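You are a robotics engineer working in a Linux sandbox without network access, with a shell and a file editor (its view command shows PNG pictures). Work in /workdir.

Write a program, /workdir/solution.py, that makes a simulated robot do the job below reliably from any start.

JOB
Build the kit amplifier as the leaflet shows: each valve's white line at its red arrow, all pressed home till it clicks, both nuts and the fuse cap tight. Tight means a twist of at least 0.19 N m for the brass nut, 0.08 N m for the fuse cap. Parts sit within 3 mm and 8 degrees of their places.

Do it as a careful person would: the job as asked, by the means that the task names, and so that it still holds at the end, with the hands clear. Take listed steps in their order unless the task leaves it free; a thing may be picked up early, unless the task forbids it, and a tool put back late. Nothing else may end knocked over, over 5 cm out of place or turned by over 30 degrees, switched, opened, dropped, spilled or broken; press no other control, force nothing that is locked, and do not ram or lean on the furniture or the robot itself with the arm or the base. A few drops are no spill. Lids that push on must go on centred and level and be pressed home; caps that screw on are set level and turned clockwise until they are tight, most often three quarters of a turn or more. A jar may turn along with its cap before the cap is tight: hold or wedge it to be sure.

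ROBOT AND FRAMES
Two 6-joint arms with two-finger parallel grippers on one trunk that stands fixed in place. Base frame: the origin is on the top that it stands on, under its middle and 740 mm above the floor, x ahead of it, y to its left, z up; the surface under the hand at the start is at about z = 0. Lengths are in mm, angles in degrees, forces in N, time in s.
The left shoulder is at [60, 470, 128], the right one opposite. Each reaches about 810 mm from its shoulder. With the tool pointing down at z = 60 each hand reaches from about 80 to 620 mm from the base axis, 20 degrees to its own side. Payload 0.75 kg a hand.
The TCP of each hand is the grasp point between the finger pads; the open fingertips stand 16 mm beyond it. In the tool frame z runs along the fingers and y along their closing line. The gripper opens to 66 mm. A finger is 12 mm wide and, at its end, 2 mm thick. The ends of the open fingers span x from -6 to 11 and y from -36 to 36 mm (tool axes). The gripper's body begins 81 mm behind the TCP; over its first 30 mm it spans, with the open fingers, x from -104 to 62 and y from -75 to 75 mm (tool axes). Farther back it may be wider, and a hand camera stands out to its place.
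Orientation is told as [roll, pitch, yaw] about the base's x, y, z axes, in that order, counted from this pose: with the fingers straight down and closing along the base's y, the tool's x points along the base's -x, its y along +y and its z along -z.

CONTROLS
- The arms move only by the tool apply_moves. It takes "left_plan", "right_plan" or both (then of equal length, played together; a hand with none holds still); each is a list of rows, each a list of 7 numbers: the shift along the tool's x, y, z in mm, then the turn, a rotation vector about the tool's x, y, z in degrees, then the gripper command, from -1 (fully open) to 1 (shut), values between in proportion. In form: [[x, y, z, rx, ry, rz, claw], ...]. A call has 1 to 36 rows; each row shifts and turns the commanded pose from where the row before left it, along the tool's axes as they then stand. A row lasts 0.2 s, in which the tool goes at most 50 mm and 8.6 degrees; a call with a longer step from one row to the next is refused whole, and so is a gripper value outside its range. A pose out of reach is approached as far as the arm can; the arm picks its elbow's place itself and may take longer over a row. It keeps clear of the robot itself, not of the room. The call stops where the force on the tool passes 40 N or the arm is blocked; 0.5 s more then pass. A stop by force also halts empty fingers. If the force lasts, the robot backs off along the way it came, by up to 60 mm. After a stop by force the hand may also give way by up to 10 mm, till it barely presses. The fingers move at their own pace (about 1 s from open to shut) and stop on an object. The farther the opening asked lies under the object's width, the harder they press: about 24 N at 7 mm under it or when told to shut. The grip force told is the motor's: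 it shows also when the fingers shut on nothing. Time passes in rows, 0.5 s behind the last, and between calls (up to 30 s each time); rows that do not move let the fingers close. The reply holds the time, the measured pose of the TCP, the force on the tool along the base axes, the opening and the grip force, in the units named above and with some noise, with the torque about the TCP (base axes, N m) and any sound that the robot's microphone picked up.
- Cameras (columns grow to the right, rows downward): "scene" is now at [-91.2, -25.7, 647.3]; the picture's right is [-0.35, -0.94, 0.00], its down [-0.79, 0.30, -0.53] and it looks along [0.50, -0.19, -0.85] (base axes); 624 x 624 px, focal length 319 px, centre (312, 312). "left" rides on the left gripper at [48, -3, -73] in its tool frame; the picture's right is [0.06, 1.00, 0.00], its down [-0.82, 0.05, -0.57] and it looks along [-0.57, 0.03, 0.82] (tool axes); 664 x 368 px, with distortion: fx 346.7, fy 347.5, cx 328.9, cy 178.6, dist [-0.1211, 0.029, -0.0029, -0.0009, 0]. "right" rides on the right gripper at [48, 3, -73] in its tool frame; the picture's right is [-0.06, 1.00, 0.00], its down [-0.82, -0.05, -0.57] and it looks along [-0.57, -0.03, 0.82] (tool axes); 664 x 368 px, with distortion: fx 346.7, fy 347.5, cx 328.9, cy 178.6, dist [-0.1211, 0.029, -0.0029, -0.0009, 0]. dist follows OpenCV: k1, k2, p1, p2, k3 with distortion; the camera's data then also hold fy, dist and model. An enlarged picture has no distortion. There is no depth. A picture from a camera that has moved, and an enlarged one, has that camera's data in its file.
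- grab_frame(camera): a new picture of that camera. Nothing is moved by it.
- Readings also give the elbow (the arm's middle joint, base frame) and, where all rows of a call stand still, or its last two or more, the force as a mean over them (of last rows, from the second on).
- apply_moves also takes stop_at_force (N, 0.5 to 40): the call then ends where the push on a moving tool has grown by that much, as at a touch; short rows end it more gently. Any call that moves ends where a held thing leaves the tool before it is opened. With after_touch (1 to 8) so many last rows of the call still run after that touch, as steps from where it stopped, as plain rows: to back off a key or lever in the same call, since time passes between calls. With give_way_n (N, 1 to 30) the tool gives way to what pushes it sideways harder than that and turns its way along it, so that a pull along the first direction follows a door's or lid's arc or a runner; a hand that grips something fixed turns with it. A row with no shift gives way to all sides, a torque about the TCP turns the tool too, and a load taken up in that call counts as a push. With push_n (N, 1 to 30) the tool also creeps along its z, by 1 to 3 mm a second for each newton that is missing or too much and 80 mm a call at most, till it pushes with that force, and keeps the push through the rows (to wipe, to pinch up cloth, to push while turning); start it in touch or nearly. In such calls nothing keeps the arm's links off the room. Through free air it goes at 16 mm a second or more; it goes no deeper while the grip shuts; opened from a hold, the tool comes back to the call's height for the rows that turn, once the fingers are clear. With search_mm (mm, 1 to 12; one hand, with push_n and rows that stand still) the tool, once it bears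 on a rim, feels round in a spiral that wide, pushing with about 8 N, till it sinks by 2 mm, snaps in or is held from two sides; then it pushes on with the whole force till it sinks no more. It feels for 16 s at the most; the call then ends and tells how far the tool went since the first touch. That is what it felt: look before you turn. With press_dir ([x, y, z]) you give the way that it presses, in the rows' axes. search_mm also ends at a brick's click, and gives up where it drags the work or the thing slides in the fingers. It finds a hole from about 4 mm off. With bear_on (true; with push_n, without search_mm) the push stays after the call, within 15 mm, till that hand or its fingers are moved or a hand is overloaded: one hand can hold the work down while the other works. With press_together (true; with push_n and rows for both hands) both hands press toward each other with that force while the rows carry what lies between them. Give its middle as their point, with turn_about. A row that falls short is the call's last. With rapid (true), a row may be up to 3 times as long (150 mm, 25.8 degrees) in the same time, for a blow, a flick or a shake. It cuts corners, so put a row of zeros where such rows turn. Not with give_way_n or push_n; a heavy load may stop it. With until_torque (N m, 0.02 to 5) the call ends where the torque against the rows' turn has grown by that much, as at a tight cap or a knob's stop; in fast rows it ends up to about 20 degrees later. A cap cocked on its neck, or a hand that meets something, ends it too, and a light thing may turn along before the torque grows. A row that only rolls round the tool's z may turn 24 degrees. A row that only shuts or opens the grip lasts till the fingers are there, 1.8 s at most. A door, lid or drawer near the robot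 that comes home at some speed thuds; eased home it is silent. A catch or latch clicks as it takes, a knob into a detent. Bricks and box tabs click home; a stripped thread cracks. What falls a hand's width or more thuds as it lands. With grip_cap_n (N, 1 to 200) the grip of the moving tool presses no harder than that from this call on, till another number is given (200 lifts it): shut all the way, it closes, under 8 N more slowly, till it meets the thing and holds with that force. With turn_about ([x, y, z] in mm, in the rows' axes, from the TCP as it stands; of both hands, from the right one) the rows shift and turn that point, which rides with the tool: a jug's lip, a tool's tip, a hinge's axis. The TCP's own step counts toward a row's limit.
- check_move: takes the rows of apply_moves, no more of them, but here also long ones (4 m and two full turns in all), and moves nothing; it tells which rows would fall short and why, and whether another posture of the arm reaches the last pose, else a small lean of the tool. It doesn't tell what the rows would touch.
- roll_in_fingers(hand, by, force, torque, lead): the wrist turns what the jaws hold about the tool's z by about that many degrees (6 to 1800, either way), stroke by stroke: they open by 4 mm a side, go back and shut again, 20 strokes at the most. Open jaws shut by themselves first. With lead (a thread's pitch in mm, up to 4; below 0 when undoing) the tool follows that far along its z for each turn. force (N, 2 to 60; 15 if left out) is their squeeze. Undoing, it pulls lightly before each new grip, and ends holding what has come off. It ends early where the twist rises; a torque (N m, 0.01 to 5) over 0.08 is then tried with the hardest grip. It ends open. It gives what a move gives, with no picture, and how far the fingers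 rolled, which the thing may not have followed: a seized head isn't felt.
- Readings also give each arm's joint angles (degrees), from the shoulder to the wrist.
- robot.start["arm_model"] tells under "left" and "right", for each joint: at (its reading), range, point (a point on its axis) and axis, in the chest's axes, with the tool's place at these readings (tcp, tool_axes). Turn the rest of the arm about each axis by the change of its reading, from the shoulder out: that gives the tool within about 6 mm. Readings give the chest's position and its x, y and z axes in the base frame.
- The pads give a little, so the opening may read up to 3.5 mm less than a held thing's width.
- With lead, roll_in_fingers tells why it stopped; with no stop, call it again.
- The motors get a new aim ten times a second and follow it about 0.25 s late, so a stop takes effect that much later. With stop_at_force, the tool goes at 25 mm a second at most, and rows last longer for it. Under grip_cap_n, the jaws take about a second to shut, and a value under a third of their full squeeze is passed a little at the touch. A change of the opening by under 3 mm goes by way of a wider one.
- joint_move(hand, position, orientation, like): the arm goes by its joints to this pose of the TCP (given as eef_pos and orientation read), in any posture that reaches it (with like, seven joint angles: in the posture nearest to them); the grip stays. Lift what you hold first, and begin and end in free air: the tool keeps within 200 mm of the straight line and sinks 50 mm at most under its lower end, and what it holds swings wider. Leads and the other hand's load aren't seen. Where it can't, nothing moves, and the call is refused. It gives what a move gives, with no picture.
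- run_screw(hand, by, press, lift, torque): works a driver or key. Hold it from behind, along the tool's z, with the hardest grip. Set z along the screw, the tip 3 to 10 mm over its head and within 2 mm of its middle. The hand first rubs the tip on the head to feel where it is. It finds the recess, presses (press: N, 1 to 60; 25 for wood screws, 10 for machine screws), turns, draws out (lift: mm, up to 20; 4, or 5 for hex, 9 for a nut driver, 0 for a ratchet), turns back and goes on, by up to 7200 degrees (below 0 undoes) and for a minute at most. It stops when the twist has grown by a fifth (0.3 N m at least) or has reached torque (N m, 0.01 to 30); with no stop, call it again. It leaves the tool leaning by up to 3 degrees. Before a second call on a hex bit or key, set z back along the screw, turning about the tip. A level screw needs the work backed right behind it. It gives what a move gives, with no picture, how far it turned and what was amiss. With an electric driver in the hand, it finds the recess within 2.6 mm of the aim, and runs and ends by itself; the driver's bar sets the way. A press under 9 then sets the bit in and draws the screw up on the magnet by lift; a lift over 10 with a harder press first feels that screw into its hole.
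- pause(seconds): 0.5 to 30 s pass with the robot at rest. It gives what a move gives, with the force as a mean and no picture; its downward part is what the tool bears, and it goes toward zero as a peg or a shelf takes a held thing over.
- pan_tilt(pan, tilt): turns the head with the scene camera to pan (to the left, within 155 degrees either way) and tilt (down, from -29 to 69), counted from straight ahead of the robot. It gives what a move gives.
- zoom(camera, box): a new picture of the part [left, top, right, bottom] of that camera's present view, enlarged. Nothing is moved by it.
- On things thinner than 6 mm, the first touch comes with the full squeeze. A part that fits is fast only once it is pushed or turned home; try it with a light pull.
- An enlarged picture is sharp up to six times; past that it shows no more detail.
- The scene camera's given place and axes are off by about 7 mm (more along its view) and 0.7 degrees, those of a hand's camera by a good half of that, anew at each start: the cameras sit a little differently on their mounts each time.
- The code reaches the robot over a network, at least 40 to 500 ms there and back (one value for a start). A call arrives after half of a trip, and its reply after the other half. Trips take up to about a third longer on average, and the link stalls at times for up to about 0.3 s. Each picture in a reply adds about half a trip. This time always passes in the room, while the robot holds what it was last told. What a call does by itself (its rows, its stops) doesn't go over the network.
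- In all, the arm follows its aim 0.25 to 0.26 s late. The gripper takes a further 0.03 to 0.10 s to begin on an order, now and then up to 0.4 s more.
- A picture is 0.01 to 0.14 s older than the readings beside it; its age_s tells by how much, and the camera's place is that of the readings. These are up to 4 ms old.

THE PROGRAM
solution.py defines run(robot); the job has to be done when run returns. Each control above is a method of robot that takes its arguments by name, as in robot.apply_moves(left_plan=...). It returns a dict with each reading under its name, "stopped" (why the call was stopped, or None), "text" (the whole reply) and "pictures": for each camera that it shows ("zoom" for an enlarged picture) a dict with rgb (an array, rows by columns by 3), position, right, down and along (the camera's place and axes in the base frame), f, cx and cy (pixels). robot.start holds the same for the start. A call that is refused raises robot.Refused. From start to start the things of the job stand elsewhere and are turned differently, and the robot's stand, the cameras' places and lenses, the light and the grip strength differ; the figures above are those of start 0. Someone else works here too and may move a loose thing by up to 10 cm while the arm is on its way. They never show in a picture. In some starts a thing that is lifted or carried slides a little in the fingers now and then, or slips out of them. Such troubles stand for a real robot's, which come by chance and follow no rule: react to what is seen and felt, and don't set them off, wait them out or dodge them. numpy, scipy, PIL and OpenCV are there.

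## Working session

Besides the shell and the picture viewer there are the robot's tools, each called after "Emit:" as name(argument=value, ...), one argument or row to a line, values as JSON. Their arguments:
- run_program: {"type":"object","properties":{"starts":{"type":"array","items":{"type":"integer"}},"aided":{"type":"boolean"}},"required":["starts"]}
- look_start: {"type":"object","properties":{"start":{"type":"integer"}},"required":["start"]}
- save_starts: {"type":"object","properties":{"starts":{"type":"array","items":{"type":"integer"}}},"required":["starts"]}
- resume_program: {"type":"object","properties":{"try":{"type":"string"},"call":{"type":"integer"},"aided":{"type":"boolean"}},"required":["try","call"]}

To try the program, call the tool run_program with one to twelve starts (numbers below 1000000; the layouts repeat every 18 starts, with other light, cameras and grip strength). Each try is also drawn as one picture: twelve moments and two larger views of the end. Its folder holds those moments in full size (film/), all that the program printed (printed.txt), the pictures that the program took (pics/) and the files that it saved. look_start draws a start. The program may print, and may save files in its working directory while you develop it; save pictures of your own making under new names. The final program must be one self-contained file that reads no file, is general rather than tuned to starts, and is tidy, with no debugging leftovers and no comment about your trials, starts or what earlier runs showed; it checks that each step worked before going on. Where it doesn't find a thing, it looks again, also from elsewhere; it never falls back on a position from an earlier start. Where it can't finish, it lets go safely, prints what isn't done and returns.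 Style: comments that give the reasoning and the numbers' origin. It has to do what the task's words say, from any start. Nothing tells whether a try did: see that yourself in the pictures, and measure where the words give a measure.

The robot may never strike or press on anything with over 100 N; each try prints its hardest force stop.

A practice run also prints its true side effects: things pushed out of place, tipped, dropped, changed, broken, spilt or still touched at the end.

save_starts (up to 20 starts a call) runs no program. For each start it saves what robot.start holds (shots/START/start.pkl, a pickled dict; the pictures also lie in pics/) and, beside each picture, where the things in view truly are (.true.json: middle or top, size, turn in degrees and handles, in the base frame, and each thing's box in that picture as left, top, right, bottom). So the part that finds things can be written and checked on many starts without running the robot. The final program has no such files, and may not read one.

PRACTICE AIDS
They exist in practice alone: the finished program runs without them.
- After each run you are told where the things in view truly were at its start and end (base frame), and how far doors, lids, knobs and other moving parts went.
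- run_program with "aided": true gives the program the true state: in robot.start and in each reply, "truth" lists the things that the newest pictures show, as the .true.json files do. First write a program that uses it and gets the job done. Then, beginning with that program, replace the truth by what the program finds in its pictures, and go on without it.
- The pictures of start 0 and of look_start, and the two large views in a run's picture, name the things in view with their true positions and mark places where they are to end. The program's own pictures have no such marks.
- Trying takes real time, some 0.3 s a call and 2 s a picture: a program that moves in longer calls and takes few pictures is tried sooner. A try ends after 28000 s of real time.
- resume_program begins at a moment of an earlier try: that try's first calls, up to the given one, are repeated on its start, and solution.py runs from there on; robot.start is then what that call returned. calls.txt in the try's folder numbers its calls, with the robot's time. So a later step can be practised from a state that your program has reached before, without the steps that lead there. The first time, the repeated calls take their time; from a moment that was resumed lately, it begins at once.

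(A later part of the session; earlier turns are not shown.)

```bash
cd /workdir && cat src/75_handling*
```

```text
# ---------------------------------------------------------------------------------------------
# Taking, showing, plugging in and screwing down
# ---------------------------------------------------------------------------------------------

# The samples of an enlarged picture share the shape's own errors, so a spread has to be ten
# times tighter to keep its weight against them.
ENLARGED = 0.1
LATCHED = CAPACITOR, RECTIFIER, SMALL_VALVE, SHIELD, POWER_VALVE, JEWEL, KNOB
# Where a hole is tried for, along the tool's x and y. It takes a part from about 1.4 mm off, and
# a part's foot is least well known along x, the way it can swing between the pads.
ASIDES = (0, 0), (1.6, 0), (-1.6, 0), (0, 1.5), (0, -1.5), (3.6, 0), (-3.6, 0)
# The degrees that a part turns till it bears, its thread's pitch, and what counts as tight in N m.
THREADS = {NUT: (2160, 1.0, 0.19), FUSE_CAP: (720, 1.5, 0.08)}


class Handler:
    """What one arm does with parts."""

    def __init__(self, bench, arm):
        self.bench, self.arm = bench, arm

    @property
    def held(self):
        return self.arm.pose @ self.arm.hold

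    def tool_for(self, pose):
        return pose @ inverse(self.arm.hold)

    def close_look(self, part, pose, spread, reach, camera=None):
        """An enlarged picture of a part that should be within reach mm of a pose, and its fit."""
        view = self.bench.look(camera or self.arm.name, put(pose, part.kind.points), reach + 4)
        return view, recognised(view, part.kind, pose, spread, self.bench.solids(part), reach)

    @staticmethod
    def follow_pointer(view, seen):
        """Turns a knob's pose to its pointer; returns whether that showed."""
        degrees = pointer_turn(view, seen.pose) if seen.kind is KNOB else None
        if degrees is not None:
            seen.pose = seen.pose @ turn(2, degrees)
        return degrees is not None

    # Taking

    def locate(self, part):
        """Looks at a loose part from close by; returns whether it lies much as was thought."""
        bench, kind = self.bench, part.kind
        spread = (6, 6, 0.5, 0.2, 0.2, 0.1) if part.upright else (4, 4, 4, 4, 4, 0.1)
        view, seen = self.close_look(part, part.pose, ENLARGED * np.array(spread), 12)
        if not part.upright:
            seen.pose = rested(kind, seen.pose, view.eye, bench.supports())
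        if not part.upright and seen.score < 0.52:
            # From afar a fallen part may have been taken for lying otherwise.
            zone = np.repeat(part.centre[:2], 2) + (-50, 50, -50, 50)
            others = find_parts([bench.look(self.arm.name)], {kind: 1}, zone, bench.supports(),
                                bench.racks, bench.parts(part), bench.level(part.centre))
            seen = max([seen, *others], key=lambda other: other.score)
        if seen.score < (0.5 if kind in (FUSE_CAP, KNOB, NUT, JEWEL) and part.upright else 0.36):
            bench.loose.remove(part)
            zone = np.repeat(part.centre[:2], 2) + (-120, 120, -120, 120)
            if not bench.adopt([bench.look(self.arm.name)], {kind: 1}, zone):
                bench.lookalikes.append(part)
            raise Trouble(f"the {kind.name} is not where it was seen")
        part.marked |= self.follow_pointer(view, seen)
        change = untwist(inverse(part.pose) @ seen.pose)
        part.pose = seen.pose
        return length(change[:3]) < 7 and length(change[3:]) < 10

    def pick(self, part, grasp, opening):
        """Takes a part up. Returns False, hands empty, if its grasp has to be chosen anew."""
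        bench, arm, kind = self.bench, self.arm, part.kind
        bench.take_turn(arm)
        arm.set_opening(opening)
        bench.travel(arm, backed(part.pose @ grasp, standoff(kind, grasp)))
        if not self.locate(part):
            return False
        tool = part.pose @ grasp
        if not arm.permits(tool, lift_off(arm, tool)):
            return False
        arm.line(backed(tool, standoff(kind, grasp) - 7), 8)
        arm.settle(backed(tool, standoff(kind, grasp) - 7), 1.3)
        arm.line(tool, 6)
        arm.settle(tool, 1.0)
        arm.jaws(0)
        # The pads centre the part between them; along and across them it stays where it was.
        miss = untwist(inverse(tool) @ arm.pose)
        arm.load, arm.hold = part, shift(-miss[0], 0, -miss[2]) @ inverse(grasp)
        self.feel_hold()
        pops = list(arm.pops)
        arm.line(lift_off(arm, arm.pose), 6)
        # A part that is taken out of a socket pops, as it should.
        arm.pops = pops
        self.feel_hold()
        part.strained = not part.upright
        if part.strained:
            self.check_hold()
        return True

    def holds(self):
        """The pads give by up to 3.5 mm; a part that is caught askew reads wider."""
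        arm = self.arm
        return -5 < arm.width - girth(arm.load.kind, inverse(arm.hold)) < 6 and arm.width > 2

    def feel_hold(self):
        if not self.holds():
            raise Trouble(f"the fingers do not hold the {self.arm.load.kind.name}")

    def hold_spread(self, loose):
        """The covariance of a held part's pose. Between the soft pads it can slide along x and z
        and tip about x and y."""
        about = inverse(self.arm.hold) @ shift(z=8)
        _, slopes = derivative(lambda x: untwist(about @ twist(x) @ inverse(about)), np.zeros(6))
        spread = ENLARGED * (np.array([2, 0.8, 1.5, 3, 4, 0.3]) + np.repeat([loose, 0], 3))
        return slopes @ np.diag(spread ** 2) @ slopes.T

    def check_hold(self):
        """Sees how the part lies in the fingers. It may have slid; if it was held level or pressed
        on, it may also have swung far about the pads. Things behind it can look alike, so the
        farther off a fit lies, the better it has to be. The fuse hardly shows while it hangs."""
        self.feel_hold()
        arm, part, spread = self.arm, self.arm.load, self.hold_spread(0)
        if part.kind is FUSE and not part.strained:
            return
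        view, shifted = self.close_look(part, self.held, spread, 7)
        solids, pads = self.bench.solids(part), arm.pose @ shift(z=10)
        unmoved = sighting([view], part.kind, self.held, spread, solids)
        seen, _ = max([(unmoved, 0), (shifted, 0.03 * length(shifted.centre - unmoved.centre)),
                       *regripped(view, part.kind, self.held, pads, spread, solids)],
                      key=lambda fit: fit[0].score - fit[1])
        if seen.score < 0.44 and part.strained:
            view = self.bench.look(arm.name)
            swung = max((recognised(view, part.kind, pads @ turn(1, swing) @ inverse(pads) @ self.held,
                                    spread, solids, 5) for swing in range(-78, 79, 12)),
                        key=lambda part: part.score)
            seen = swung if swung.score > max(seen.score + 0.08, 0.45) else seen
        if seen.score > 0.35:
            part.marked |= self.follow_pointer(view, seen)
            arm.hold = inverse(arm.pose) @ seen.pose

    def find_line(self):
        """Turns a valve before the scene camera till two views agree on its white line.

        A gleam on the base looks like the line, but doesn't turn with the valve.
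        """
        bench, arm, part = self.bench, self.arm, self.arm.load
        poses = shift(260, np.sign(arm.shoulder[1]) * 230, 190) @ SPINS
        facings = np.array([heading(put(inverse(pose), bench.overview.eye)) for pose in poses])
        costs = bench.strain(arm, self.tool_for(poses))
        costs += abs(joints(arm.shoulder, self.tool_for(poses))[:, 5] - arm.q[5]) / 100
        contrasts, guess, part.marked = np.zeros((0, 360)), 270 if part.marked else None, False
        trusted = False
        while np.isfinite(costs).any() and angle(arm.hold[:3, 2], -EZ) < 65:
            if guess is None:
                unseen = np.isnan(contrasts).all(0)
                wanted = -(unseen & (abs(wrap(DEGREES - facings[:, None])) < 45)).sum(1) / 10
            else:
                wanted = (wrap(facings - guess) / 15) ** 2
            k = np.nanargmin(costs + wanted)
            costs[abs(wrap(facings - facings[k])) < 25] = np.inf
            bench.travel(arm, self.tool_for(poses[k]))
            if not trusted:
                self.check_hold()
            self.feel_hold()
            view, seen = self.close_look(part, self.held, self.hold_spread(2), 8, "scene")
            trusted = seen.score > 0.33 and length((seen.pose - self.held)[:3, 3]) < 5
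            if seen.score > 0.25:
                contrasts = np.vstack([contrasts, line_contrast(view, part.kind, seen.pose)])
                guess, confirmed = agreed_line(contrasts)
                if confirmed:
                    arm.hold, part.marked = arm.hold @ turn(2, guess + 90), True
                    return

    # Putting down

    def lower(self, pose, height, step):
        self.arm.line(self.tool_for(lifted(pose, height)), step, touching=True)

    def dip(self, pose, below, within=0.5):
        """Lets the held part's foot down through a pose, from 4 mm above; returns its height."""
        return self.arm.dip(self.tool_for(pose), self.arm.hold[:3, 3], 4, below, within)

    def let_go(self, opening):
        """Opens before anything else moves: the latches give way to a light pull."""
        arm = self.arm
        distance = standoff(arm.load.kind, inverse(arm.hold))
        arm.jaws(opening)
        arm.load = None
        arm.line(backed(arm.pose, distance), 9)

    def set_down(self, pose):
        bench, arm, part = self.bench, self.arm, self.arm.load
        bench.travel(arm, self.tool_for(lifted(pose, 15)))
        self.check_hold()
        opening = Planner(bench, part.kind).table(arm, pose, inverse(arm.hold)[None, None], 15, part)[1]
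        # The arm is soft: aiming 3 mm too low rests the part with a few newtons.
        self.dip(pose, 3, 2)
        self.feel_hold()
        part.pose = shift(*(self.held - pose)[:2, 3]) @ pose
        part.laid_out |= not part.upright
        self.let_go(max(opening[0, 0], arm.width + 8))

    # Mounting

    def sight_chassis(self):
        """The chassis as this hand sees it from where it is. The fingers and the parts hide much
        of it, so a poorer fit will do as long as it agrees with what is known."""
        bench, arm = self.bench, self.arm
        view = bench.look(arm.name)
        hiding = [arm.load.kind.solid(self.held)] if arm.load else []
        for wide in (False, True):
            fit = bench.fit_chassis(view, wide, learn=False, hiding=hiding)
            off = length(untwist(inverse(bench.chassis) @ fit.pose)[:3])
            if fit.sound and off < 12 or fit.support > 0.28 and fit.hits > 14 and off < 3:
                return fit.pose
            if fit.count < 50:
                return bench.chassis
        raise Trouble("the chassis is not where it was seen")

    def wring(self, seat):
        """Works a tight plug down with small turns to and fro, which take over its friction."""
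        goal = lifted(seat, (self.held - seat)[2, 3] - self.arm.give * 1.5)
        self.arm.follow([self.arm.reach(self.tool_for(goal @ turn(2, degrees)))
                         for degrees in (6, 12, 6, 0, -6, -12, -6, 0)], touching=True)

    def insert(self, seat, place, may_search):
        """Lowers the held part over each rim and presses it home; returns whether it got there.

        A part that catches on a rim is tried all round the aim, with a light touch each time. The
        robot's own search comes last, as it can make a tall part swing in the fingers.
        """
        def height():
            return (self.held - seat)[2, 3]

        def heard(sound):
            return sound in arm.sounds[first:]

        def feel_in():
            reply = arm.press(8, 2, search_mm=5)
            return "two sides" in (reply["stopped"] or "") and length((self.held - seat)[:2, 3]) < 4

        def past(rim):
            return height() < rim - 2.5 or heard("snap")

        def coax(aim, level):
            """Pushes on lightly, for as long as the part follows, till its foot is below a level."""
            for _ in range(6):
                before = height()
                if before < level or heard("snap") or not arm.synced:
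                    return
                if kind is CAPACITOR:
                    self.wring(aim)
                else:
                    arm.nudge_down(min(before - level, 2.5) + 2)
                if before - height() < 0.7:
                    return

        arm, kind, first = self.arm, place.kind, len(self.arm.sounds)
        arm.load.strained = True
        for rim in place.rims:
            for aside in ASIDES if arm.synced else ():
                aim = shift(*aside[0] * arm.pose[:2, 0] + aside[1] * arm.pose[:2, 1]) @ seat
                self.dip(lifted(aim, rim), min(4.5, arm.give))
                coax(aim, rim - 2.5)
                if past(rim) or not arm.synced:
                    seat = aim
                    break
                if height() > rim + 2:
                    # It bears on the rim sooner than it should, so it hangs lower in the fingers.
                    arm.hold = inverse(arm.pose) @ lifted(self.held, rim - height())
                arm.undip(3)
            else:
                if arm.synced and may_search:
                    self.dip(lifted(seat, rim), min(3, arm.give))
            if not past(rim) and not (may_search and (feel_in() or past(rim))):
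                return False
        if kind is CAPACITOR:
            coax(seat, -3)
        if kind is SHIELD and arm.synced and not heard("snap"):
            self.lower(seat, 1.5, 2)
        if kind is SHIELD and heard("pop") and height() < 6:
            # It has rocked its valve loose, which has to click again before the shield does.
            return True
        if arm.synced and not heard("snap"):
            self.lower(seat, -2.5, 2 if rim < 20 else 4)
        for _ in range(4):
            before = height()
            if heard("snap"):
                break
            arm.press(11 if kind in LATCHED else 6)
            if before - height() < 2:
                break
        if kind not in LATCHED:
            # A part that has slid in the fingers is home at another height: then its hole tells.
            return -2.5 < height() < 2.5 or feel_in() and height() < 8
        if not heard("snap"):
            feel_in()
        if not heard("snap"):
            arm.press(16)
        arm.load.clicked = heard("snap")
        return arm.load.clicked

    def mount(self, place):
        bench, arm, part, kind = self.bench, self.arm, self.arm.load, place.kind
        grasps = (SPINS @ inverse(arm.hold))[None]
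        costs, openings = Planner(bench, kind).at_place(arm, place, grasps, part)
        k = 0 if kind in KEYED else costs.argmin()
        clear, planned = place.rims[0] + 10, arm.hold
        bench.travel(arm, self.tool_for(lifted(bench.chassis @ place.seat @ SPINS[k], clear)))
        for attempt in range(3):
            self.check_hold()
            if angle(arm.hold[:3, 2], planned[:3, 2]) > 14:
                raise Trouble(f"the {kind.name} has swung in the fingers")
            seat = self.sight_chassis() @ place.seat @ SPINS[k]
            if self.insert(seat, place, attempt > 0):
                break
            self.lower(seat, clear, 5)
            arm.sync()
            if not self.holds():
                # It may have stayed behind because it was on its thread after all.
                break
        else:
            raise Trouble(f"the {kind.name} does not go home")
        self.let_go(max(openings[0, k], girth(kind, inverse(arm.hold)) + 5))
        self.confirm(part, place)

    def confirm(self, part, place):
        """Counts a part that was let go as mounted if it is seen to stand at its place."""
        bench = self.bench
        part.pose = bench.chassis @ place.seat
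        bench.fit_chassis(bench.look(self.arm.name), hiding=[part.solid])
        spread = ENLARGED * np.array([1.5, 1.5, 1.5, 4, 4, 0.1])
        _, seen = self.close_look(part, bench.chassis @ place.seat, spread, 4)
        if (part.kind in (CAPACITOR, *BASES) and seen.score > 0.45 and not part.reseated
                and length((seen.centre - put(bench.chassis @ place.seat, part.kind.middle))[:2]) > 1.9):
            # A latch also takes a tall part that leans, with its middle near the 3 mm allowed.
            part.pose, part.reseated = seen.pose, True
            raise Trouble(f"the {part.kind.name} stands askew")
        bench.loose.remove(part)
        if seen.score < 0.3 and not part.clicked:
            bench.lost[part.kind] = part.centre
            raise Trouble(f"the {part.kind.name} is not at its place")
        part.place, part.seat = place, place.seat
        bench.mounted.append(part)

    def press_home(self, part, grasp):
        """Presses on a mounted part with the fingertips: on a shield's rim, else on its middle.
        Returns how far above its seat it then is."""
        bench, arm, pops = self.bench, self.arm, list(self.arm.pops)
        bench.take_turn(arm)
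        bench.travel(arm, lifted(bench.chassis @ part.seat @ grasp, 18))
        tool = self.sight_chassis() @ part.seat @ grasp
        arm.set_opening(24.5 if part.kind is SHIELD else 0)
        # The least drag at the top can lever a part out of its latch: hence the shoulder alone.
        # If it pops all the same, the next push takes it in again.
        for depth in (6, 6, 8, 8, 11):
            first = len(arm.sounds)
            arm.sync()
            height = arm.dip(tool, 16 * EZ, 13, depth)
            arm.undip(16)
            sounds = [sound for sound in arm.sounds[first:] if sound in ("snap", "pop")]
            part.clicked = sounds[-1] == "snap" if sounds else part.clicked
            if part.clicked:
                arm.pops = pops
                break
        return height

    def tighten(self, part, grasp, span, opening):
        """Screws a part down, stroke by stroke. Returns False if it isn't there to be gripped.

        The torque reads to 0.02 N m, so the aim is three times that above what counts as tight.
        """
        def tool(degrees, distance=0.0):
            return backed(pose @ turn(2, -degrees) @ grasp, distance)

        bench, arm, pose = self.bench, self.arm, self.bench.chassis @ part.seat
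        (needed, pitch, tight), clear = THREADS[part.kind], standoff(part.kind, grasp)
        first, best, limit = 0.0, 0.0, max(part.turned, needed) + 360
        bench.take_turn(arm)
        arm.set_opening(opening)
        bench.travel(arm, tool(0, clear))
        # The wrist's own friction shows in its torque: that is felt in free air first.
        friction = np.mean([*map(arm.wind, arm.leading([arm.reach(tool(d, clear)) for d in range(3, 18, 3)]))])
        while True:
            # The chassis may have slid under the last stroke, and the hand may face away from it.
            seen = self.close_look(part, pose, ENLARGED * np.array([2, 2, 0.5, 0.2, 0.2, 0.1]), 5)[1]
            if seen.score > 0.4:
                pose = shift(*(seen.pose - pose)[:2, 3]) @ pose
            arm.line(tool(first), 8)
            arm.settle(tool(first), 0.7)
            arm.jaws(0)
            if abs(arm.width - girth(part.kind, grasp)) > 5:
                return False
            gone, most = self.stroke(part, grasp, span - first, friction + tight + 0.06)
            part.turned, best = part.turned + gone, max(best, most - friction)
            part.seat = lifted(part.place.seat, -pitch * min(part.turned, needed) / 360)
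            pose = lifted(pose, (bench.chassis @ part.seat - pose)[2, 3])
            arm.jaws(opening)
            arm.line(backed(arm.pose, clear), 9)
            if best > tight + 0.06 or part.turned > limit:
                break
            # The nut has eight flats: the next grip meets it just as this one did.
            last, first = first + gone, (first + gone) % 45 * (span > 80)
            arm.follow([arm.reach(tool(d, clear)) for d in np.linspace(last, first, int(gone / 22.5) + 3)])
        bench.calibration.loosen_chassis()
        if best < tight + 0.02:
            raise Trouble(f"the {part.kind.name} does not get tight")
        return True

    def stroke(self, part, grasp, span, torque):
        """Turns a gripped part clockwise, pressing lightly, till the wrist bears a torque; returns
        the degrees gone and the most that it bore.

        On a part that is tight the pads slip and roll off it, dragging the chassis along. So the
        torque is read after each step, and the steps are short where it may be about to rise.
        """
        arm, near = self.arm, THREADS[part.kind][0] - 200 - part.turned
        about = lifted(arm.pose @ inverse(grasp), -1.5)
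        degrees = [d for d in np.arange(7.5, span + 1, 7.5) if d % 45 == 0 or d > min(near, span - 7.5)]
        commands, most = arm.leading([arm.reach(about @ turn(2, -d) @ grasp) for d in degrees]), 0.0
        for gone, command in zip(degrees, commands):
            most = max(most, arm.wind(command))
            if most > torque or length((arm.pose @ inverse(grasp) - about)[:2, 3]) > 3.5:
                break
        return gone, most
```

```bash
cd /workdir && cat src/80_job*
```

```text
# ---------------------------------------------------------------------------------------------
# The job
# ---------------------------------------------------------------------------------------------

def steps():
    """The leaflet's steps in their order: a kind of part and its places."""
    listed = [(TRANSFORMER, STUDS, 50, [108]), (NUT, STUDS, 99.8, [108]),
              (CAPACITOR, CAPACITOR_SOCKETS, 50.5, [58.7]), (RECTIFIER, [RECTIFIER_SOCKET], 50.5, [60.7]),
              (SMALL_VALVE, SMALL_SOCKETS, 50.5, [57.7]), (SHIELD, SMALL_SOCKETS, 50, [108, 57.7]),
              (POWER_VALVE, POWER_SOCKETS, 50.5, [60.7]), (FUSE, [FUSE_HOLDER], 54, [68]),
              (FUSE_CAP, [FUSE_HOLDER], 63, [86, 68]), (JEWEL, [LAMP], 51.5, [59.7]), (KNOB, SHAFTS, 53, [64.3])]
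    return [Step(kind, [Place(kind, at, foot, rims) for at in places]) for kind, places, foot, rims in listed]


class Step:
    """The places still to be filled with a kind of part, and the mounted parts that are still to
    be screwed down or pressed home."""

    def __init__(self, kind, places):
        self.kind, self.places, self.slack = kind, places, []

    @property
    def done(self):
        return not self.places and not self.slack


class Job:
    def __init__(self, robot):
        self.bench, self.steps, self.mishaps = Bench(robot), steps(), (Trouble, robot.Refused)

    def build(self):
        self.bench.calibrate()
        self.bench.survey()
        for step in self.steps:
            self.bench.whim, troubles, upset = 0.0, 0, False
            while not step.done:
                try:
                    if upset:
                        self.recover(step)
                    upset = False
                    self.advance(step)
                except self.mishaps as trouble:
                    print(f"{step.kind.name}: {trouble}")
                    self.bench.whim, troubles, upset = troubles, troubles + 1, True
                    if troubles > 7:
                        return

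    def withdraw(self):
        """Leaves both hands empty and out of the way, and tells what isn't done."""
        left = [step for step in self.steps if not step.done]
        for arm in self.bench.arms:
            for _ in range(3):
                try:
                    if left:
                        self.empty(arm, left[0])
                    self.bench.park(arm)
                    break
                except self.mishaps as trouble:
                    print(f"{arm.name} hand: {trouble}")
        for step in left:
            print(f"Not done: {step.kind.name}")

    def advance(self, step):
        """Makes a mounted part fast, or else mounts the next."""
        bench, kind = self.bench, step.kind
        if step.slack:
            self.make_fast(step.slack[0], step)
        else:
            if not any(part.kind is kind for part in bench.loose):
                bench.search(kind)
            parts = [part for part in bench.loose if part.kind is kind]
            part, place, way = Planner(bench, kind).choose(parts, step.places)
            self.deliver(part, place, way)
            step.places.remove(place)
            # A shield can rock its valve loose unheard, since only a call's last sound is told.
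            covered = [other for other in bench.mounted if other.kind is SMALL_VALVE
                       and kind is SHIELD and length((other.seat - part.seat)[:2, 3]) < 1]
            if kind in THREADS or kind in LATCHED and not part.clicked:
                step.slack += covered + [part]
            step.slack += covered
        for arm in bench.arms if not step.slack else ():
            # What has popped isn't told, so all that stood near is pressed, the shields first.
            near = [part for part in bench.parts() if part in bench.mounted and part.kind in LATCHED
                    and any(length((part.centre - at)[:2]) < 70 for at in arm.pops)]
            step.slack += sorted(near, key=lambda part: part.kind is not SHIELD)
            arm.pops = []

    def make_fast(self, part, step):
        """Screws a mounted part down or presses it home, with the hand that does so best."""
        bench = self.bench
        bench.parts()
        planner = Planner(bench, part.kind)
        plan = planner.stroke if part.kind in THREADS else planner.prod
        (cost, *how), arm = min(((plan(arm, part), arm) for arm in bench.arms), key=lambda way: way[0][0])
        if cost > 100:
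            raise Trouble(f"no hand can get at the {part.kind.name}")
        if part.kind in THREADS:
            height, seated = 0.0, Handler(bench, arm).tighten(part, *how)
        else:
            height = Handler(bench, arm).press_home(part, *how)
            seated = part.clicked or height < 3 and (part.kind not in KEYED or part.kind is not step.kind)
        if not seated and part.kind is not step.kind:
            raise Trouble(f"the {part.kind.name} has come out")
        step.slack.pop(0)
        if not seated:
            # It is gone, stands on a rim, or its key is turned: it has to be put in anew.
            bench.mounted.remove(part)
            bench.loose.append(Part(part.kind, lifted(part.pose, height)))
            bench.lost[part.kind] = part.centre
            step.places.append(part.place)
            raise Trouble(f"the {part.kind.name} is not seated")

    def deliver(self, part, place, way):
        """Takes a part to its place, by way of the table where it needs another hand or grasp."""
        bench, kind = self.bench, part.kind
        for _ in range(6):
            if np.isinf(way[0]):
                raise Trouble("no hand can get at it")
            _, arm, grasp, opening, _ = way
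            handler = Handler(bench, arm)
            if handler.pick(part, grasp, opening):
                if kind in BASES and angle(arm.hold[:3, 2], -EZ) < 50:
                    handler.find_line()
                way = Planner(bench, kind).best(part, place, [arm], part.marked or kind not in KEYED)
                if np.isinf(way[0]):
                    raise Trouble("there is nowhere to take it")
                if way[4] is None:
                    return handler.mount(place)
                handler.set_down(way[4])
            way = Planner(bench, kind).best(part, place, bench.arms)
        raise Trouble("no grasp suits its place")

    def recover(self, step):
        """Empties the hands and maps the table anew."""
        for arm in self.bench.arms:
            self.empty(arm, step)
        self.bench.survey()

    def empty(self, arm, step):
        """Puts down what a hand still holds, and draws the open hand back."""
        bench, handler, part = self.bench, Handler(self.bench, arm), arm.load
        if part and handler.holds():
            arm.rise(20)
            way = Planner(bench, part.kind).best(part, step.places[0], [arm], direct=False)
            if np.isfinite(way[0]):
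                return handler.set_down(way[4])
            # With nowhere to take it, it is at least lowered till it bears on something.
            for _ in range(2):
                arm.press(4, 25)
        if part:
            bench.loose.remove(part)
            bench.lost[part.kind], arm.load = handler.held[:3, 3], None
        if arm.claw == 1:
            arm.jaws(arm.width + 14)
            arm.line(backed(arm.pose, 35), 9)


def run(robot):
    job = Job(robot)
    try:
        job.build()
    except job.mishaps as trouble:
        print(f"Stopping: {trouble}")
    job.withdraw()
```

```bash
cd /workdir && cat src/70_plan*
```

```text
# ---------------------------------------------------------------------------------------------
# Choosing hands, grasps and ways. Costs are rough measures of risk: 1 is worth avoiding.
# ---------------------------------------------------------------------------------------------

# Where the pads meet a part: the height on its axis, and how far beyond the TCP that lies. The
# second grip is for where the first has no room. The rectifier rolls on its bulge, so it is
# taken by its straight top.
GRIPS = {TRANSFORMER: [(28, 6), (26, 11)], NUT: [(9, 11), (10, 12.5)],
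         CAPACITOR: [(41, 5), (38, 11)], RECTIFIER: [(88, 11), (63, 11)],
         SMALL_VALVE: [(38, 6), (36, 11)], SHIELD: [(38, 6), (36, 11)],
         POWER_VALVE: [(57, 5), (57, 11)], FUSE: [(28, 12), (27, 14.5)],
         FUSE_CAP: [(22, 10), (24, 12)], JEWEL: [(7.5, 12), (8, 13.5)], KNOB: [(11, 10), (12, 12)]}
KEYED = (*BASES, KNOB)
# Setting a part down on the way and taking it up again; laying it out in the open before that.
DETOUR, LAYING_OUT = 3.0, 17.0


def girth(kind, grasp):
    """The part's width between the pads, whose ends lie about 10 mm beyond the TCP."""
    height = grasp[..., 2, 3] + 10 * grasp[..., 2, 2]
    return 2 * np.interp(height[..., None] + (-5, 0, 5), *kind.profile.T[::-1]).max(-1)


def standoff(kind, grasp):
    """How far back along the tool the fingertips are well clear of a part (35 mm at least)."""
    depths = (grasp[..., :3, 2] @ kind.points.T).min(-1) - (grasp[..., :3, 2] * grasp[..., :3, 3]).sum(-1)
    return np.maximum(26.5 - depths, 35)


def backed(tools, distances):
    tools = np.array(tools)
    tools[..., :3, 3] -= np.asarray(distances)[..., None] * tools[..., :3, 2]
    return tools


def lift_off(arm, tool):
    """Where a hand goes with a part just gripped: up, and outward if it is beside the arm's base."""
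    outward = (tool[:3, 3] - arm.shoulder) * (1, 1, 0)
    return shift(*12 * unit(outward) * (length(outward) < 165)) @ lifted(tool, 25)


def cheapest(costs):
    return np.unravel_index(costs.argmin(), costs.shape)


class Place:
    """Where a part belongs: its pose on the chassis, and the heights above that pose at which
    its foot meets a rim on the way down."""

    def __init__(self, kind, at, foot, rims):
        self.kind, self.seat, self.rims = kind, shift(*at, foot), [rim - foot for rim in rims]


class Planner:
    """Weighs the ways to bring parts of one kind to their places.

    A table holds a cost for each grasp: a row for each grip and tilt, a column for each azimuth
    about the part's axis. A grasp is the tool's pose in the part's frame.
    """

    def __init__(self, bench, kind):
        self.bench, self.kind, self.tables, self.free_spots = bench, kind, {}, None
        rows = [(*grip, tilt, 0, (0.4 + 1.6 * (kind is RECTIFIER)) * k) for k, grip in enumerate(GRIPS[kind])
                for tilt in (0, 12, -12, 25, -25, 45, -45, 60, -60)]
        self.usual = len(rows)
        # A fallen part, or one close by an arm's base, may leave room only for the very
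        # fingertips, at one of its ends or with the edge of the pads.
        rows += [(share * kind.height, 13.5, tilt, 0, 1 + 4 * abs(share - 0.55))
                 for share in (0.25, 0.42, 0.6, 0.85) for tilt in (45, -45, 60, -60, 75, -75, 90, -90)]
        rows += [(height, 12, tilt, aside, 2.5) for height in (GRIPS[kind][1][0], 0.45 * kind.height)
                 for tilt in (12, -12, 25, -25) for aside in (-3.5, 3.5)]
        self.all_grasps = SPINS @ np.array([shift(z=height) @ turn(1, tilt) @ TOOL_DOWN @ shift(aside, 0, -depth)
                                            for height, depth, tilt, aside, _ in rows])[:, None]
        self.grasps, self.awkward = self.all_grasps[:self.usual], np.array(rows)[:, 4:]
        # Held level, a part swings about pads that are far from its middle.
        self.overhang = abs(np.array(rows)[:, :1] - kind.height / 2) / 20

    def table(self, arm, pose, grasps, rise, but=None, fine=False):
        """The cost of each grasp of a part at a pose, and the opening to come and go with.

        The part must be able to rise by so much. Fine work wants a steady, upright hand.
        """
        key = arm.name, pose.tobytes(), grasps.tobytes()
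        if key not in self.tables:
            tools, strain = pose @ grasps, self.bench.strain
            leaning = np.degrees(np.arccos(np.clip(-tools[..., 2, 2], -1, 1)))
            costs = (strain(arm, tools) * (1 if fine else 0.5) + (leaning / (15 if fine else 40)) ** 2
                     + 0.3 * strain(arm, lifted(tools, rise))
                     + 0.1 * strain(arm, backed(tools, standoff(self.kind, grasps))))
            costs[leaning > 75] = np.inf
            openings, girths = np.zeros(costs.shape), girth(self.kind, grasps).round()
            for width in np.unique(girths[np.isfinite(costs)]):
                these = np.isfinite(costs) & (girths == width)
                extra, openings[these] = self.room(tools[these], width, but, not fine)
                costs[these] += extra
            costs += self.bench.whim * self.bench.chance.random(costs.shape)
            self.spare_base(arm, tools, standoff(self.kind, grasps), costs)
            self.tables[key] = costs, openings
        return self.tables[key]

    @staticmethod
    def spare_base(arm, tools, standoffs, costs):
        """Adds to the costs what the robot's guard round the arm's base forbids.

        To within 5 mm, it keeps five points of the wide open hand so far from four points in
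        the base. Grasps that come near that are put to check_move, till the four best are known.
        """
        base = [arm.shoulder * (1, 1, 0) + (x, y, 54) for x in (-18, 29) for y in (-19, 19)]
        hand = np.array([(4, -33, 12, 1), (4, 33, 12, 1), (1, -42, -44, 1), (1, 42, -44, 1), (-76, 0, -117, 1)])
        placed = (hand @ np.swapaxes(tools, -1, -2))[..., :3]
        gaps = (length(placed[..., None, :] - base).min(-1) - (88, 88, 109, 109, 92)).min(-1)
        costs += np.where(gaps < -9, np.inf, (np.maximum(15 - gaps, 0) / 8) ** 2)
        known = 0
        for k in np.argsort(costs, None)[:np.isfinite(costs).sum() * (gaps.min() < 13)]:
            k = np.unravel_index(k, costs.shape)
            before = backed(tools[k], standoffs[k])
            if gaps[k] > 13 or known < 4 and arm.permits(lifted(before, 60), lifted(before, 30), before,
                                                         tools[k], lift_off(arm, tools[k])):
                known += 1
            else:
                costs[k] = np.inf

    def room(self, tools, width, but, on_table):
        """What the things round a hand cost, and how wide its fingers can open."""
        solids = self.bench.obstacles(but)
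        gaps = clearances(solids, tools, BODY_POINTS)
        costs, openings = np.full(len(tools), np.inf), np.zeros(len(tools))
        for margin, needed, cost in ((9, 4, 0), (5, 3, 1), (3, 1.5, 3), (2, -1, 10)):
            left = np.flatnonzero(np.isinf(costs) & (gaps > 3))
            if len(left):
                opening = min(width + 2 * margin, OPENING)
                # Below the fingertips 1 mm is enough: hence the lift.
                fits = left[clearances(solids, lifted(tools[left], needed - 1),
                                       finger_points(opening)) > needed]
                costs[fits], openings[fits] = cost, opening
        if on_table:
            tips = np.array([(x, side * (width / 2 + out), 13, 1)
                             for x in (-5, 5) for side in (-1, 1) for out in (6, 13)])
            tips = (tips @ tools.transpose(0, 2, 1))[..., :3]
            costs += 8 * (self.bench.cluttered(tips) * (tips[..., 2] < 18)).mean(1)
        return costs + (np.maximum(15 - gaps, 0) / 8) ** 2, openings

    def at_place(self, arm, place, grasps, but):
        """The table for mounting a part."""
        pose = self.bench.chassis @ place.seat
        costs, openings = self.table(arm, pose, grasps, place.rims[0] + 10, but, fine=True)
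        # The hand's camera looks along the tool's -x, and should have the chassis before it.
        inward = unit(self.bench.chassis[:2, 3] - pose[:2, 3])
        return costs + 0.3 * (1 + (pose @ grasps)[..., :2, 0] @ inward), openings

    def stroke(self, arm, part):
        """For screwing a part down: (cost, first grasp, degrees free to turn clockwise, opening)."""
        costs, openings = self.table(arm, part.pose, self.grasps, 10, part, fine=True)
        free = (costs < costs.min(1)[:, None] + 3.5) & (self.bench.strain(arm, part.pose @ self.grasps) < 8)
        steps = np.cumprod([np.roll(free, k, 1) for k in range(29)], 0).sum(0) - 1
        costs = costs.min(1)[:, None] + self.awkward[:self.usual] + 25 / np.maximum(steps, 0.1)
        row, column = cheapest(costs)
        passed = (column - np.arange(max(steps[row, column], 0) + 1)) % len(AZIMUTHS)
        return costs[row, column], self.grasps[row, column], 10 * steps[row, column], openings[row, passed].min()

    def prod(self, arm, part):
        """For pressing on a part's top with the fingertips: (cost, tool pose in its frame)."""
        grasps = SPINS @ np.array([shift(z=self.kind.height) @ turn(1, tilt) @ TOOL_DOWN @ shift(z=-16)
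                                   for tilt in (0, 12, -12, 25, -25)])[:, None]
        tools = part.pose @ grasps
        costs = (self.table(arm, part.pose, grasps, 18, part, fine=True)[0]
                 + length(tools - arm.pose)[..., :3].sum(-1) / 300 + 0.2 * (1 - tools[..., :3, 0] @ arm.pose[:3, 0]))
        return costs.min(), grasps[cheapest(costs)]

    def spots(self, radius):
        """Bare places of a radius on the table, and what each costs."""
        bench = self.bench
        spots = table_spots(bench.mosaic, (0, 560, -560, 480), 30)
        gaps = np.min([solid.gap(spots + 5 * EZ) for solid in bench.obstacles()], 0) - radius
        keep = (gaps > 14) & bench.in_sight(bench.mosaic, spots + 25 * EZ)
        keep &= np.all([length((spots - arm.shoulder)[:, :2]) > 210 for arm in bench.arms], 0)
        spots, gaps = spots[keep], gaps[keep]
        around = spots[:, None] + np.vstack([arc(0, 0, 3, r, 12)[:, :3]
                                             for r in (5, radius, radius + 12)])
        return spots, (20 * bench.cluttered(around).mean(1) + (np.maximum(40 - gaps, 0) / 20) ** 2
                       + bench.whim * bench.chance.random(len(spots)))

    def likely_spots(self, radius, target, *uses):
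        """The few spots most worth weighing in full, judged by reach alone; a use is an arm and
        its grasps."""
        if self.free_spots is None or self.free_spots[0] != radius:
            self.free_spots = radius, *self.spots(radius)
        _, spots, own = self.free_spots
        places = np.array([shift(*spot) for spot in spots]).reshape(-1, 1, 1, 4, 4)
        costs, chosen = own + length(spots - target) / 500, []
        for arm, grasps in uses:
            tools = places @ grasps[:, ::3]
            costs = costs + (0.6 * self.bench.strain(arm, lifted(tools, 20))
                             + 3 * (1 + tools[..., 2, 2])).min((1, 2))
        for k in np.argsort(costs)[:np.isfinite(costs).sum()]:
            if len(chosen) < 3 and all(length(spots[k] - spots[j]) > 50 for j in chosen):
                chosen.append(k)
        return [(shift(*spots[k]), own[k]) for k in chosen]

    def laid_out(self, arm):
        """Yields (cost, pose) for laying the held part flat where a better grasp is free."""
        kind, grasp = self.kind, inverse(arm.hold)
        flat = turn(1, 90) @ shift(*-kind.middle) @ min(SPINS, key=lambda spin: (spin @ grasp)[0, 3])
        flat = SPINS[::3] @ lifted(flat, kind.radius)
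        for spot, cost in self.likely_spots(kind.height / 2 + 8, arm.pose[:3, 3], (arm, self.grasps[:5])):
            for pose in spot @ flat:
                down = self.table(arm, pose, grasp[None, None], 15, arm.load)[0].min()
                # Only a grasp that leans well toward the part's top can stand it up.
                yield cost + down + self.table(arm, pose, self.grasps[14:], 25, arm.load)[0].min(), pose

    def ways(self, part, place, arm, direct):
        """Yields (cost, grasp, opening to take it with, pose to set it down in or None) for an arm.

        If the arm already holds the part, its grasp is given. A part that is round, or whose
        line is yet unknown, can be mounted at any azimuth; else only at the one it was taken at.
        """
        def mounting(costs):
            if self.kind not in KEYED:
                return np.broadcast_to(costs.min(1)[:, None], costs.shape)
            if part.marked:
                return costs
            luck = np.minimum(costs, costs.min() + DETOUR + 1).mean(1)
            return np.broadcast_to(luck[:, None], costs.shape)

        if arm.load is part:
            grasps = (SPINS @ inverse(arm.hold))[None]
            taking, openings = np.where(AZIMUTHS == 0, 0, np.inf)[None], np.zeros((1, 36))
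        else:
            at_ease = part.upright and length((part.centre - arm.shoulder)[:2]) > 150
            grasps = self.grasps if at_ease else self.all_grasps
            taking, openings = self.table(arm, part.pose, grasps, 25, part)
            taking = taking + (self.awkward + self.overhang * (not part.upright))[:len(grasps)]
        if np.isinf(taking).all():
            return
        usable = taking.min(1) < taking.min() + 12
        grasps, taking, openings = grasps[usable], taking[usable], openings[usable]
        if direct:
            costs = taking + mounting(self.at_place(arm, place, grasps, arm.load)[0])
            best = cheapest(costs)
            yield costs[best], grasps[best], openings[best], None
            if costs[best] < taking.min() + DETOUR + 1:
                return
        target = put(self.bench.chassis, place.seat[:3, 3])
        for taker in self.bench.arms:
            later = self.at_place(taker, place, self.grasps, arm.load)[0] + self.awkward[:self.usual]
            if np.isinf(later).all():
                continue
            # By the time it is taken up again its line is known.
            if not (self.kind in KEYED and part.marked):
                later = np.broadcast_to(later.min(1)[:, None], later.shape)
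            for spot, cost in self.likely_spots(self.kind.radius, target, (arm, grasps), (taker, self.grasps[:5])):
                down = self.table(arm, spot, grasps, 15, arm.load)[0]
                up = self.table(taker, spot, self.grasps, 25, arm.load)[0]
                for k, spin in enumerate(SPINS):
                    first = taking + np.roll(down, -k, 1)
                    second = min((np.roll(up, -k, 1) + later).min(), 40)
                    best = cheapest(first)
                    yield DETOUR + cost + first[best] + second, grasps[best], openings[best], spot @ spin

    def best(self, part, place, arms, direct=True):
        """The cheapest way: (cost, arm, grasp, opening, pose to set the part down in or None)."""
        ways = [(way[0], arm, *way[1:]) for arm in arms for way in self.ways(part, place, arm, direct)]
        least = min([way[0] for way in ways], default=np.inf)
        for arm in arms if least > LAYING_OUT and not part.upright else ():
            if arm.load is part:
                ways += [(LAYING_OUT + cost, arm, None, None, pose) for cost, pose in self.laid_out(arm)]
            elif not part.laid_out:
                costs, openings = self.table(arm, part.pose, self.all_grasps, 25, part)
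                best = cheapest(costs + self.awkward)
                ways.append((LAYING_OUT + costs[best], arm, self.all_grasps[best], openings[best], None))
        return min(ways, key=lambda way: way[0], default=(np.inf,))

    def choose(self, parts, places):
        """The part and place to do next, with an eye to the pair that is left, and the way."""
        def vacant(place, part):
            at = put(self.bench.chassis, place.seat[:3, 3])
            return all(length((other.centre - at)[:2]) > 30 for other in parts if other is not part)

        ways = {(part, place): self.best(part, place, self.bench.arms) if vacant(place, part) else (np.inf,)
                for part in parts for place in places}

        def in_all(pair):
            rest = [way[0] for other, way in ways.items() if not set(other) & set(pair)]
            return ways[pair][0] + 0.9 * min(min(rest, default=0), 30)

        pair = min(ways, key=in_all)
        return *pair, ways[pair]
```

```bash
cd /workdir && cat src/60_bench*
```

```text
# ---------------------------------------------------------------------------------------------
# The bench: what is known to be where, and how to find out
# ---------------------------------------------------------------------------------------------

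# The table within reach of the arms: x from, x to, y from, y to.
TABLE = (-60, 640, -680, 500)
AZIMUTHS = np.arange(0, 360, 10)
SPINS = np.array([turn(2, azimuth) for azimuth in AZIMUTHS])


def pointing_down(at, yaw=0.0, pitch=0.0):
    return shift(*at) @ turn(2, yaw) @ turn(1, pitch) @ TOOL_DOWN


def robot_solids():
    """The flange of the head's pole, and each arm's plate, base and the box behind it."""
    solids = [Solid(np.eye(4), 35, 52)]
    for y in (-470, 470):
        solids += [Solid(shift(60, y), 12, 99), Solid(shift(60, y), 100, 72),
                   Solid(shift(-70, y), 65, half=(65, 60))]
    return solids


class Bench:
    """The robot and its map of the table."""

    def __init__(self, robot):
        self.robot, self.calibration = robot, Calibration()
        self.arms = [Arm(robot, name, self.calibration) for name in ("left", "right")]
        self.loose, self.mounted, self.lookalikes = [], [], []
        self.racks, self.leaflets = [], []
        # For each kind of part that a hand has lost, where that happened.
        self.lost = {}
        # Till the wall on the right is seen, it is taken to stand close by the arm's base.
        self.wall = -600.0
        # After troubles, plans get chance costs of up to this much, so that they are not repeated.
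        self.whim, self.chance = 0.0, np.random.default_rng(0)
        self.overview = self.mosaic = self.clutter = None

    @property
    def chassis(self):
        return self.calibration.chassis()

    def supports(self):
        return ([shape.solid(pose) for shape, pose in self.racks]
                + [LEAFLET.solid(pose) for pose in self.leaflets]
                + [Solid(self.chassis, PLATE + 1, half=(162, 97))] + robot_solids())

    def level(self, point):
        """The height of what a part there lies on: the chassis or the table."""
        return PLATE * (abs(put(inverse(self.chassis), point)[:2]) < (150, 95)).all()

    def parts(self, but=None):
        for part in self.mounted:
            part.pose = self.chassis @ part.seat
        return [part for part in self.loose + self.mounted + self.lookalikes if part is not but]

    def solids(self, but=None):
        """All that hides things."""
        return self.supports() + [part.solid for part in self.parts(but)]

    def obstacles(self, but=None):
        """All that a hand must keep off. The robot itself gives its pole a wide berth."""
        fittings = ([(at, PLATE + height, radius) for at, radius, height, _, _ in SOCKETS]
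                    + [(at, 108, 3) for at in STUDS] + [(at, 63.5, 3) for at in SHAFTS]
                    + [(LAMP, 61, 4.6), (FUSE_HOLDER, 68, 7)])
        return (self.solids(but) + [Solid(self.chassis @ shift(*at), *size) for at, *size in fittings]
                + [Solid(np.eye(4), 700, 26), Solid(np.eye(4), 40, 60),
                   Solid(shift(300, self.wall - 50), 900, half=(700, 50))])

    # Looking

    def look(self, camera, points=None, margin=12):
        """A picture with the hands masked; enlarged about some points, if those are given."""
        if points is None:
            view = self.view(self.robot.grab_frame(camera=camera)["pictures"][camera], camera)
        else:
            whole = self.overview
            if camera != "scene":
                whole = View(self.robot.start["pictures"][camera], camera)
                whole.joints = self.calibration.arms[camera].q
            whole.pose = self.calibration.camera(whole)
            pixels, scale = whole.project(points), whole.scale(points.mean(0))
            half = np.maximum(np.ptp(pixels, axis=0) / 2 + margin * scale, 32 * scale)
            half = whole.size * np.clip((half / whole.size).max(), 1 / 12, 1 / 2)
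            middle = np.clip((pixels.min(0) + pixels.max(0)) / 2, half, whole.size - half)
            view = self.view(self.zoom(camera, *middle - half, *middle + half), camera)
        return view

    def zoom(self, camera, *box):
        return self.robot.zoom(camera=camera, box=[*map(float, box)])["pictures"]["zoom"]

    def view(self, picture, camera):
        view = View(picture, camera)
        for arm in self.arms:
            if camera == arm.name:
                view.joints = arm.joints_at(view.stated @ inverse(arm.mount))
            if camera in ("scene", arm.name):
                for piece in hand_pieces(arm.width)[:None if camera == "scene" else 4]:
                    view.cover(put(arm.pose, corners(piece)))
        view.pose = self.calibration.camera(view)
        return view

    def fit_chassis(self, view, wide=False, learn=True, hiding=()):
        """Fits the chassis to a view; if that holds, the calibration learns from it."""
        def outline(view, pose):
            rows = chassis_outline(put(inverse(pose), view.eye))
            return unhidden(np.column_stack([put(pose, rows[:, :3]), rows]), view.eye, hiding)[:, 3:]

        hiding = [*hiding, *(part.solid for part in self.parts() if part in self.mounted)]
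        slopes, noise, expected = self.calibration.apparent(view)
        if not learn:
            expected = expected + np.diag([1.5, 1.5, 0.5, 0.1, 0.1, 0.3]) ** 2
        starts = [self.chassis]
        if wide:
            # Before calibration a hand's camera points wrong by up to 10 degrees, about any axis.
            edges, starts = EdgeMap(view, 2, 1.0), []
            for pose in (self.chassis @ turn(2, yaw) for yaw in (-8, -5, -2.5, 0, 2.5, 5, 8)):
                offset = edges.best(moved(pose, outline(view, pose)), 70)[1]
                swing = np.r_[0, 0, 0, np.degrees(offset[::-1] / view.focal * (-1, 1)), 0]
                starts.append(view.pose @ twist(swing) @ inverse(view.pose) @ pose)
        reaches = (8, 6, 4, 3, 2, 2)[0 if wide else 1:]
        fit = max((Fit([view], outline, self.chassis, expected, reaches, start) for start in starts),
                  key=lambda fit: fit.hits)
        # True fits have 70 to 90 % of their samples on edges, false ones under 50 %.
        fit.sound = fit.support > 0.6 and fit.hits > 25
        if learn and fit.sound:
            self.calibration.learn(view, fit, slopes, noise)
        return fit

    def find_chassis(self):
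        self.overview = self.look("scene")
        for rough in [self.chassis] * bool(self.racks) + chassis_candidates(self.overview):
            self.calibration.free_chassis(rough)
            plate = put(rough, rectangle(-150, 150, -95, 95, PLATE, 30)[:, :3])
            if self.fit_chassis(self.look("scene", plate, 25), wide=True).sound:
                return
        raise Trouble("the chassis is not to be seen")

    def calibrate(self):
        """Each hand looks at the chassis from five sides, high above all that stands about."""
        for arm in self.arms:
            higher = lifted(arm.pose, max(230 - arm.pose[2, 3], 0))
            stops = [q for q in map(arm.solve, (higher, self.home(arm))) if q is not None]
            arm.sync()
            arm.follow(arm.sweep(*stops))
        self.robot.pan_tilt(pan=0, tilt=60)
        self.find_chassis()
        for arm in self.arms:
            middle, good = self.chassis[:3, 3], 0
            for aside, pitch, height, back in ((0, 0, 220, 90), (60, 0, 190, 70), (0, -25, 190, 110),
                                               (-60, 0, 190, 70), (0, 15, 200, 70)):
                yaw = heading(middle - arm.shoulder) + aside
                way = (middle - put(turn(2, yaw), back * EX) - arm.shoulder) * (1, 1, 0)
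                at = arm.shoulder * (1, 1, 0) + unit(way) * min(length(way), 470) + height * EZ
                q = arm.solve(pointing_down(at, yaw, pitch))
                if q is not None:
                    arm.sync()
                    arm.follow(arm.sweep(q))
                    good += self.fit_chassis(self.look(arm.name), wide=good < 3).sound
            arm.follow(arm.sweep(arm.reach(self.home(arm))))
            if good < 3:
                raise Trouble(f"the {arm.name} hand's camera does not make out the chassis")

    def survey(self):
        """Maps the table from eight enlarged pictures of the scene camera, joined into one."""
        for arm in self.arms:
            self.park(arm)
        self.find_chassis()
        side = int(0.48 * self.overview.focal[0])
        tiles = [[self.zoom("scene", x, y, x + side, y + side) for x in 312 + side * np.arange(-2, 2)]
                 for y in (322 - side, 322)]
        joined = np.vstack([np.hstack([tile["rgb"] for tile in row]) for row in tiles])
        self.mosaic = self.view({**tiles[0][0], "rgb": joined}, "scene")
        self.overview.pose = self.mosaic.pose
        if not self.racks:
            self.map_furniture()
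        self.map_parts()

    def map_furniture(self):
        self.wall = min(self.wall, table_end(self.overview) + 4)
        for _ in range(2):
            pose = find_furniture([self.overview, self.mosaic], LEAFLET, range(-24, 25, 2),
                                  (380, 710, -500, 930), self.supports()[:-7])
            self.leaflets += [pose] * (pose is not None)
        for rack in RACKS:
            pose = find_furniture([self.mosaic], rack, range(-6, 7, 2), TABLE, self.supports()[:-7])
            self.racks += [(rack, pose)] * (pose is not None)

    def map_parts(self):
        """Forgets the parts that are no longer where they were, and finds all that are missing."""
        def gone(part):
            hiding = in_the_way(self.solids(part), view, part.kind, part.pose)
            shown = unhidden(put(part.pose, part.kind.points), view.eye, hiding)
            return (view.shows(view.project(shown)).sum() > 0.5 * len(part.kind.points)
                    and recognised(view, part.kind, part.pose, STANDING, hiding, 2).score < 0.35)

        view = self.mosaic
        self.loose, self.lookalikes = ([part for part in parts if not gone(part)]
                                       for parts in (self.loose, self.lookalikes))
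        self.adopt([view], self.missing(), TABLE)
        plate = Solid(self.chassis, PLATE, half=(150, 95))
        self.adopt([view], {kind: 1 for kind in self.missing() if kind in self.lost},
                   np.c_[plate.low, plate.high][:2].ravel(), PLATE)
        # Edges that no known thing explains may be those of something low, like another kit's parts.
        plain = view.without(self.solids())
        plain.covered = cv2.dilate(plain.covered, np.ones((9, 9)))
        edges = np.clip((view.slopes - 3) / 6, 0, 1) * (plain.covered == 0)
        self.clutter = cv2.GaussianBlur(edges.astype(np.float32), (0, 0), 3 * view.scale(300 * EX))

    def missing(self):
        have = [part.kind for part in self.loose + self.mounted]
        return {kind: kind.count - have.count(kind) for kind in KINDS if have.count(kind) < kind.count}

    def adopt(self, views, wanted, zone, level=0.0):
        found = find_parts(views, wanted, zone, self.supports(), self.racks, self.parts(), level)
        self.loose += found
        self.wall = min([self.wall] + [part.centre[1] - 75 for part in found])
        return found

    def cluttered(self, points):
        """How much unexplained detail the scene camera saw at some points, from 0 to 1."""
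        return self.mosaic.sample(self.mosaic.project(points), self.clutter)[..., 0]

    def in_sight(self, view, points):
        """Which points a view shows."""
        shown = view.shows(view.project(points))
        for solid in self.solids():
            shown &= ~solid.hides(points, view.eye)
        return shown

    def search(self, kind):
        """Looks for a part with the hands' cameras: first where the scene camera can't see, and
        near where it was lost. Failing that, what was turned down before gets another look."""
        x, y = np.meshgrid(np.arange(*TABLE[:2], 20), np.arange(*TABLE[2:], 20))
        spots = np.stack([x.ravel(), y.ravel(), 0.0 * x.ravel() + 14], 1)
        if kind in self.lost:
            spots[Solid(self.chassis, PLATE, half=(150, 95)).gap(spots) < 0, 2] += PLATE
        far = np.min([length(spots - arm.shoulder) for arm in self.arms], 0)
        free = np.min([solid.gap(spots) for solid in self.supports()], 0) > 12
        costs = (3 * length(spots - self.lost[kind]) if kind in self.lost else far)
        order = np.argsort(costs + 600 * self.in_sight(self.mosaic, spots))
        spots = spots[order][(free & (far < 660))[order]]
        while len(spots):
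            level = spots[:, 2] == spots[0, 2]
            near = level & (length(spots - spots[0]) < 70)
            middle = spots[near].mean(0)
            view = self.look_from_above(middle)
            if view is not None:
                zone = np.repeat(middle[:2], 2) + (-130, 130, -130, 130)
                if self.adopt([view], {kind: 1}, zone, middle[2] - 14):
                    return
                near = level & (length(spots - middle) < 110) & self.in_sight(view, spots)
            near[0] = True
            spots = spots[~near]
        doubted = [part for part in self.lookalikes if part.kind is kind]
        if not doubted:
            raise Trouble(f"no {kind.name} is to be found")
        self.lookalikes.remove(doubted[0])
        self.loose.append(doubted[0])

    def look_from_above(self, point):
        """A hand's picture of a point from 230 mm away; None if no hand has a clear view."""
        arm = min(self.arms, key=lambda arm: length(arm.shoulder - point))
        # The camera looks between the fingers at this point of the tool frame.
        aim = put(arm.mount, 230 * unit(np.array([0, -0.2, 1])))
        tilts = np.array([turn(1, tilt) for tilt in (0, 20, -20, 40)])
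        tools = (shift(*point) @ SPINS[::3, None, None] @ tilts[:, None] @ SPINS[::3] @ TOOL_DOWN
                 @ shift(*-aim)).reshape(-1, 4, 4)
        eyes = (tools @ arm.mount)[:, :3, 3]
        costs = self.strain(arm, tools) + 8 * (1 - unit(eyes - point)[:, 2])
        hand = np.vstack([BODY_POINTS, finger_points(OPENING)])
        for k in np.argsort(costs)[:min(np.isfinite(costs).sum(), 100)]:
            if (len(unhidden(point[None], eyes[k], self.supports()))
                    and clearances(self.obstacles(), tools[k:k + 1], hand) > 15):
                self.take_turn(arm)
                arm.set_opening(OPENING)
                with contextlib.suppress(Trouble):
                    self.travel(arm, tools[k])
                    return self.look(arm.name)
        return None

    # Moving about

    def strain(self, arm, tools):
        """What a posture costs: nothing with all joints well within their ranges, infinity beyond.

        The elbow has the widest margin, since the joints jitter when the arm is nearly straight.
        """
        q = joints(arm.shoulder, tools) - self.calibration.offsets(arm.name, np.zeros(6))
        low, high = q - JOINT_LOW, JOINT_HIGH - q
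        cramped = np.maximum(1 - np.minimum(low / (20, 20, 45, 30, 20, 20), high / 15), 0)
        cost = cramped ** 2 @ (4, 4, 7, 4, 4, 2) + (q[..., 3] / 60) ** 2
        possible = (np.minimum(low, high) > 3).all(-1) & (arm.elbow_y(q) > self.wall + 6)
        return np.where(possible, cost, np.inf)

    @staticmethod
    def home(arm):
        """Where a hand waits: out of the other's way and of the scene camera's view of the table."""
        return pointing_down((300, arm.shoulder[1], 280))

    def park(self, arm):
        if length(arm.pose[:3, 3] - self.home(arm)[:3, 3]) > 60:
            self.travel(arm, self.home(arm))

    def take_turn(self, arm):
        for other in self.arms:
            if other is not arm:
                self.park(other)

    def travel(self, arm, goal):
        """Takes a hand, and what it holds, through free air to a pose."""
        width = arm.width if arm.load else max(arm.width, (1 - arm.claw) * OPENING / 2)
        points = [BODY_POINTS, finger_points(width)]
        if arm.load:
            points.append(put(arm.hold, arm.load.kind.points))
        arm.sync()
        stops = route(arm, goal, self.obstacles(arm.load), np.vstack(points), self.wall)
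        arm.follow(arm.sweep(*stops))
```

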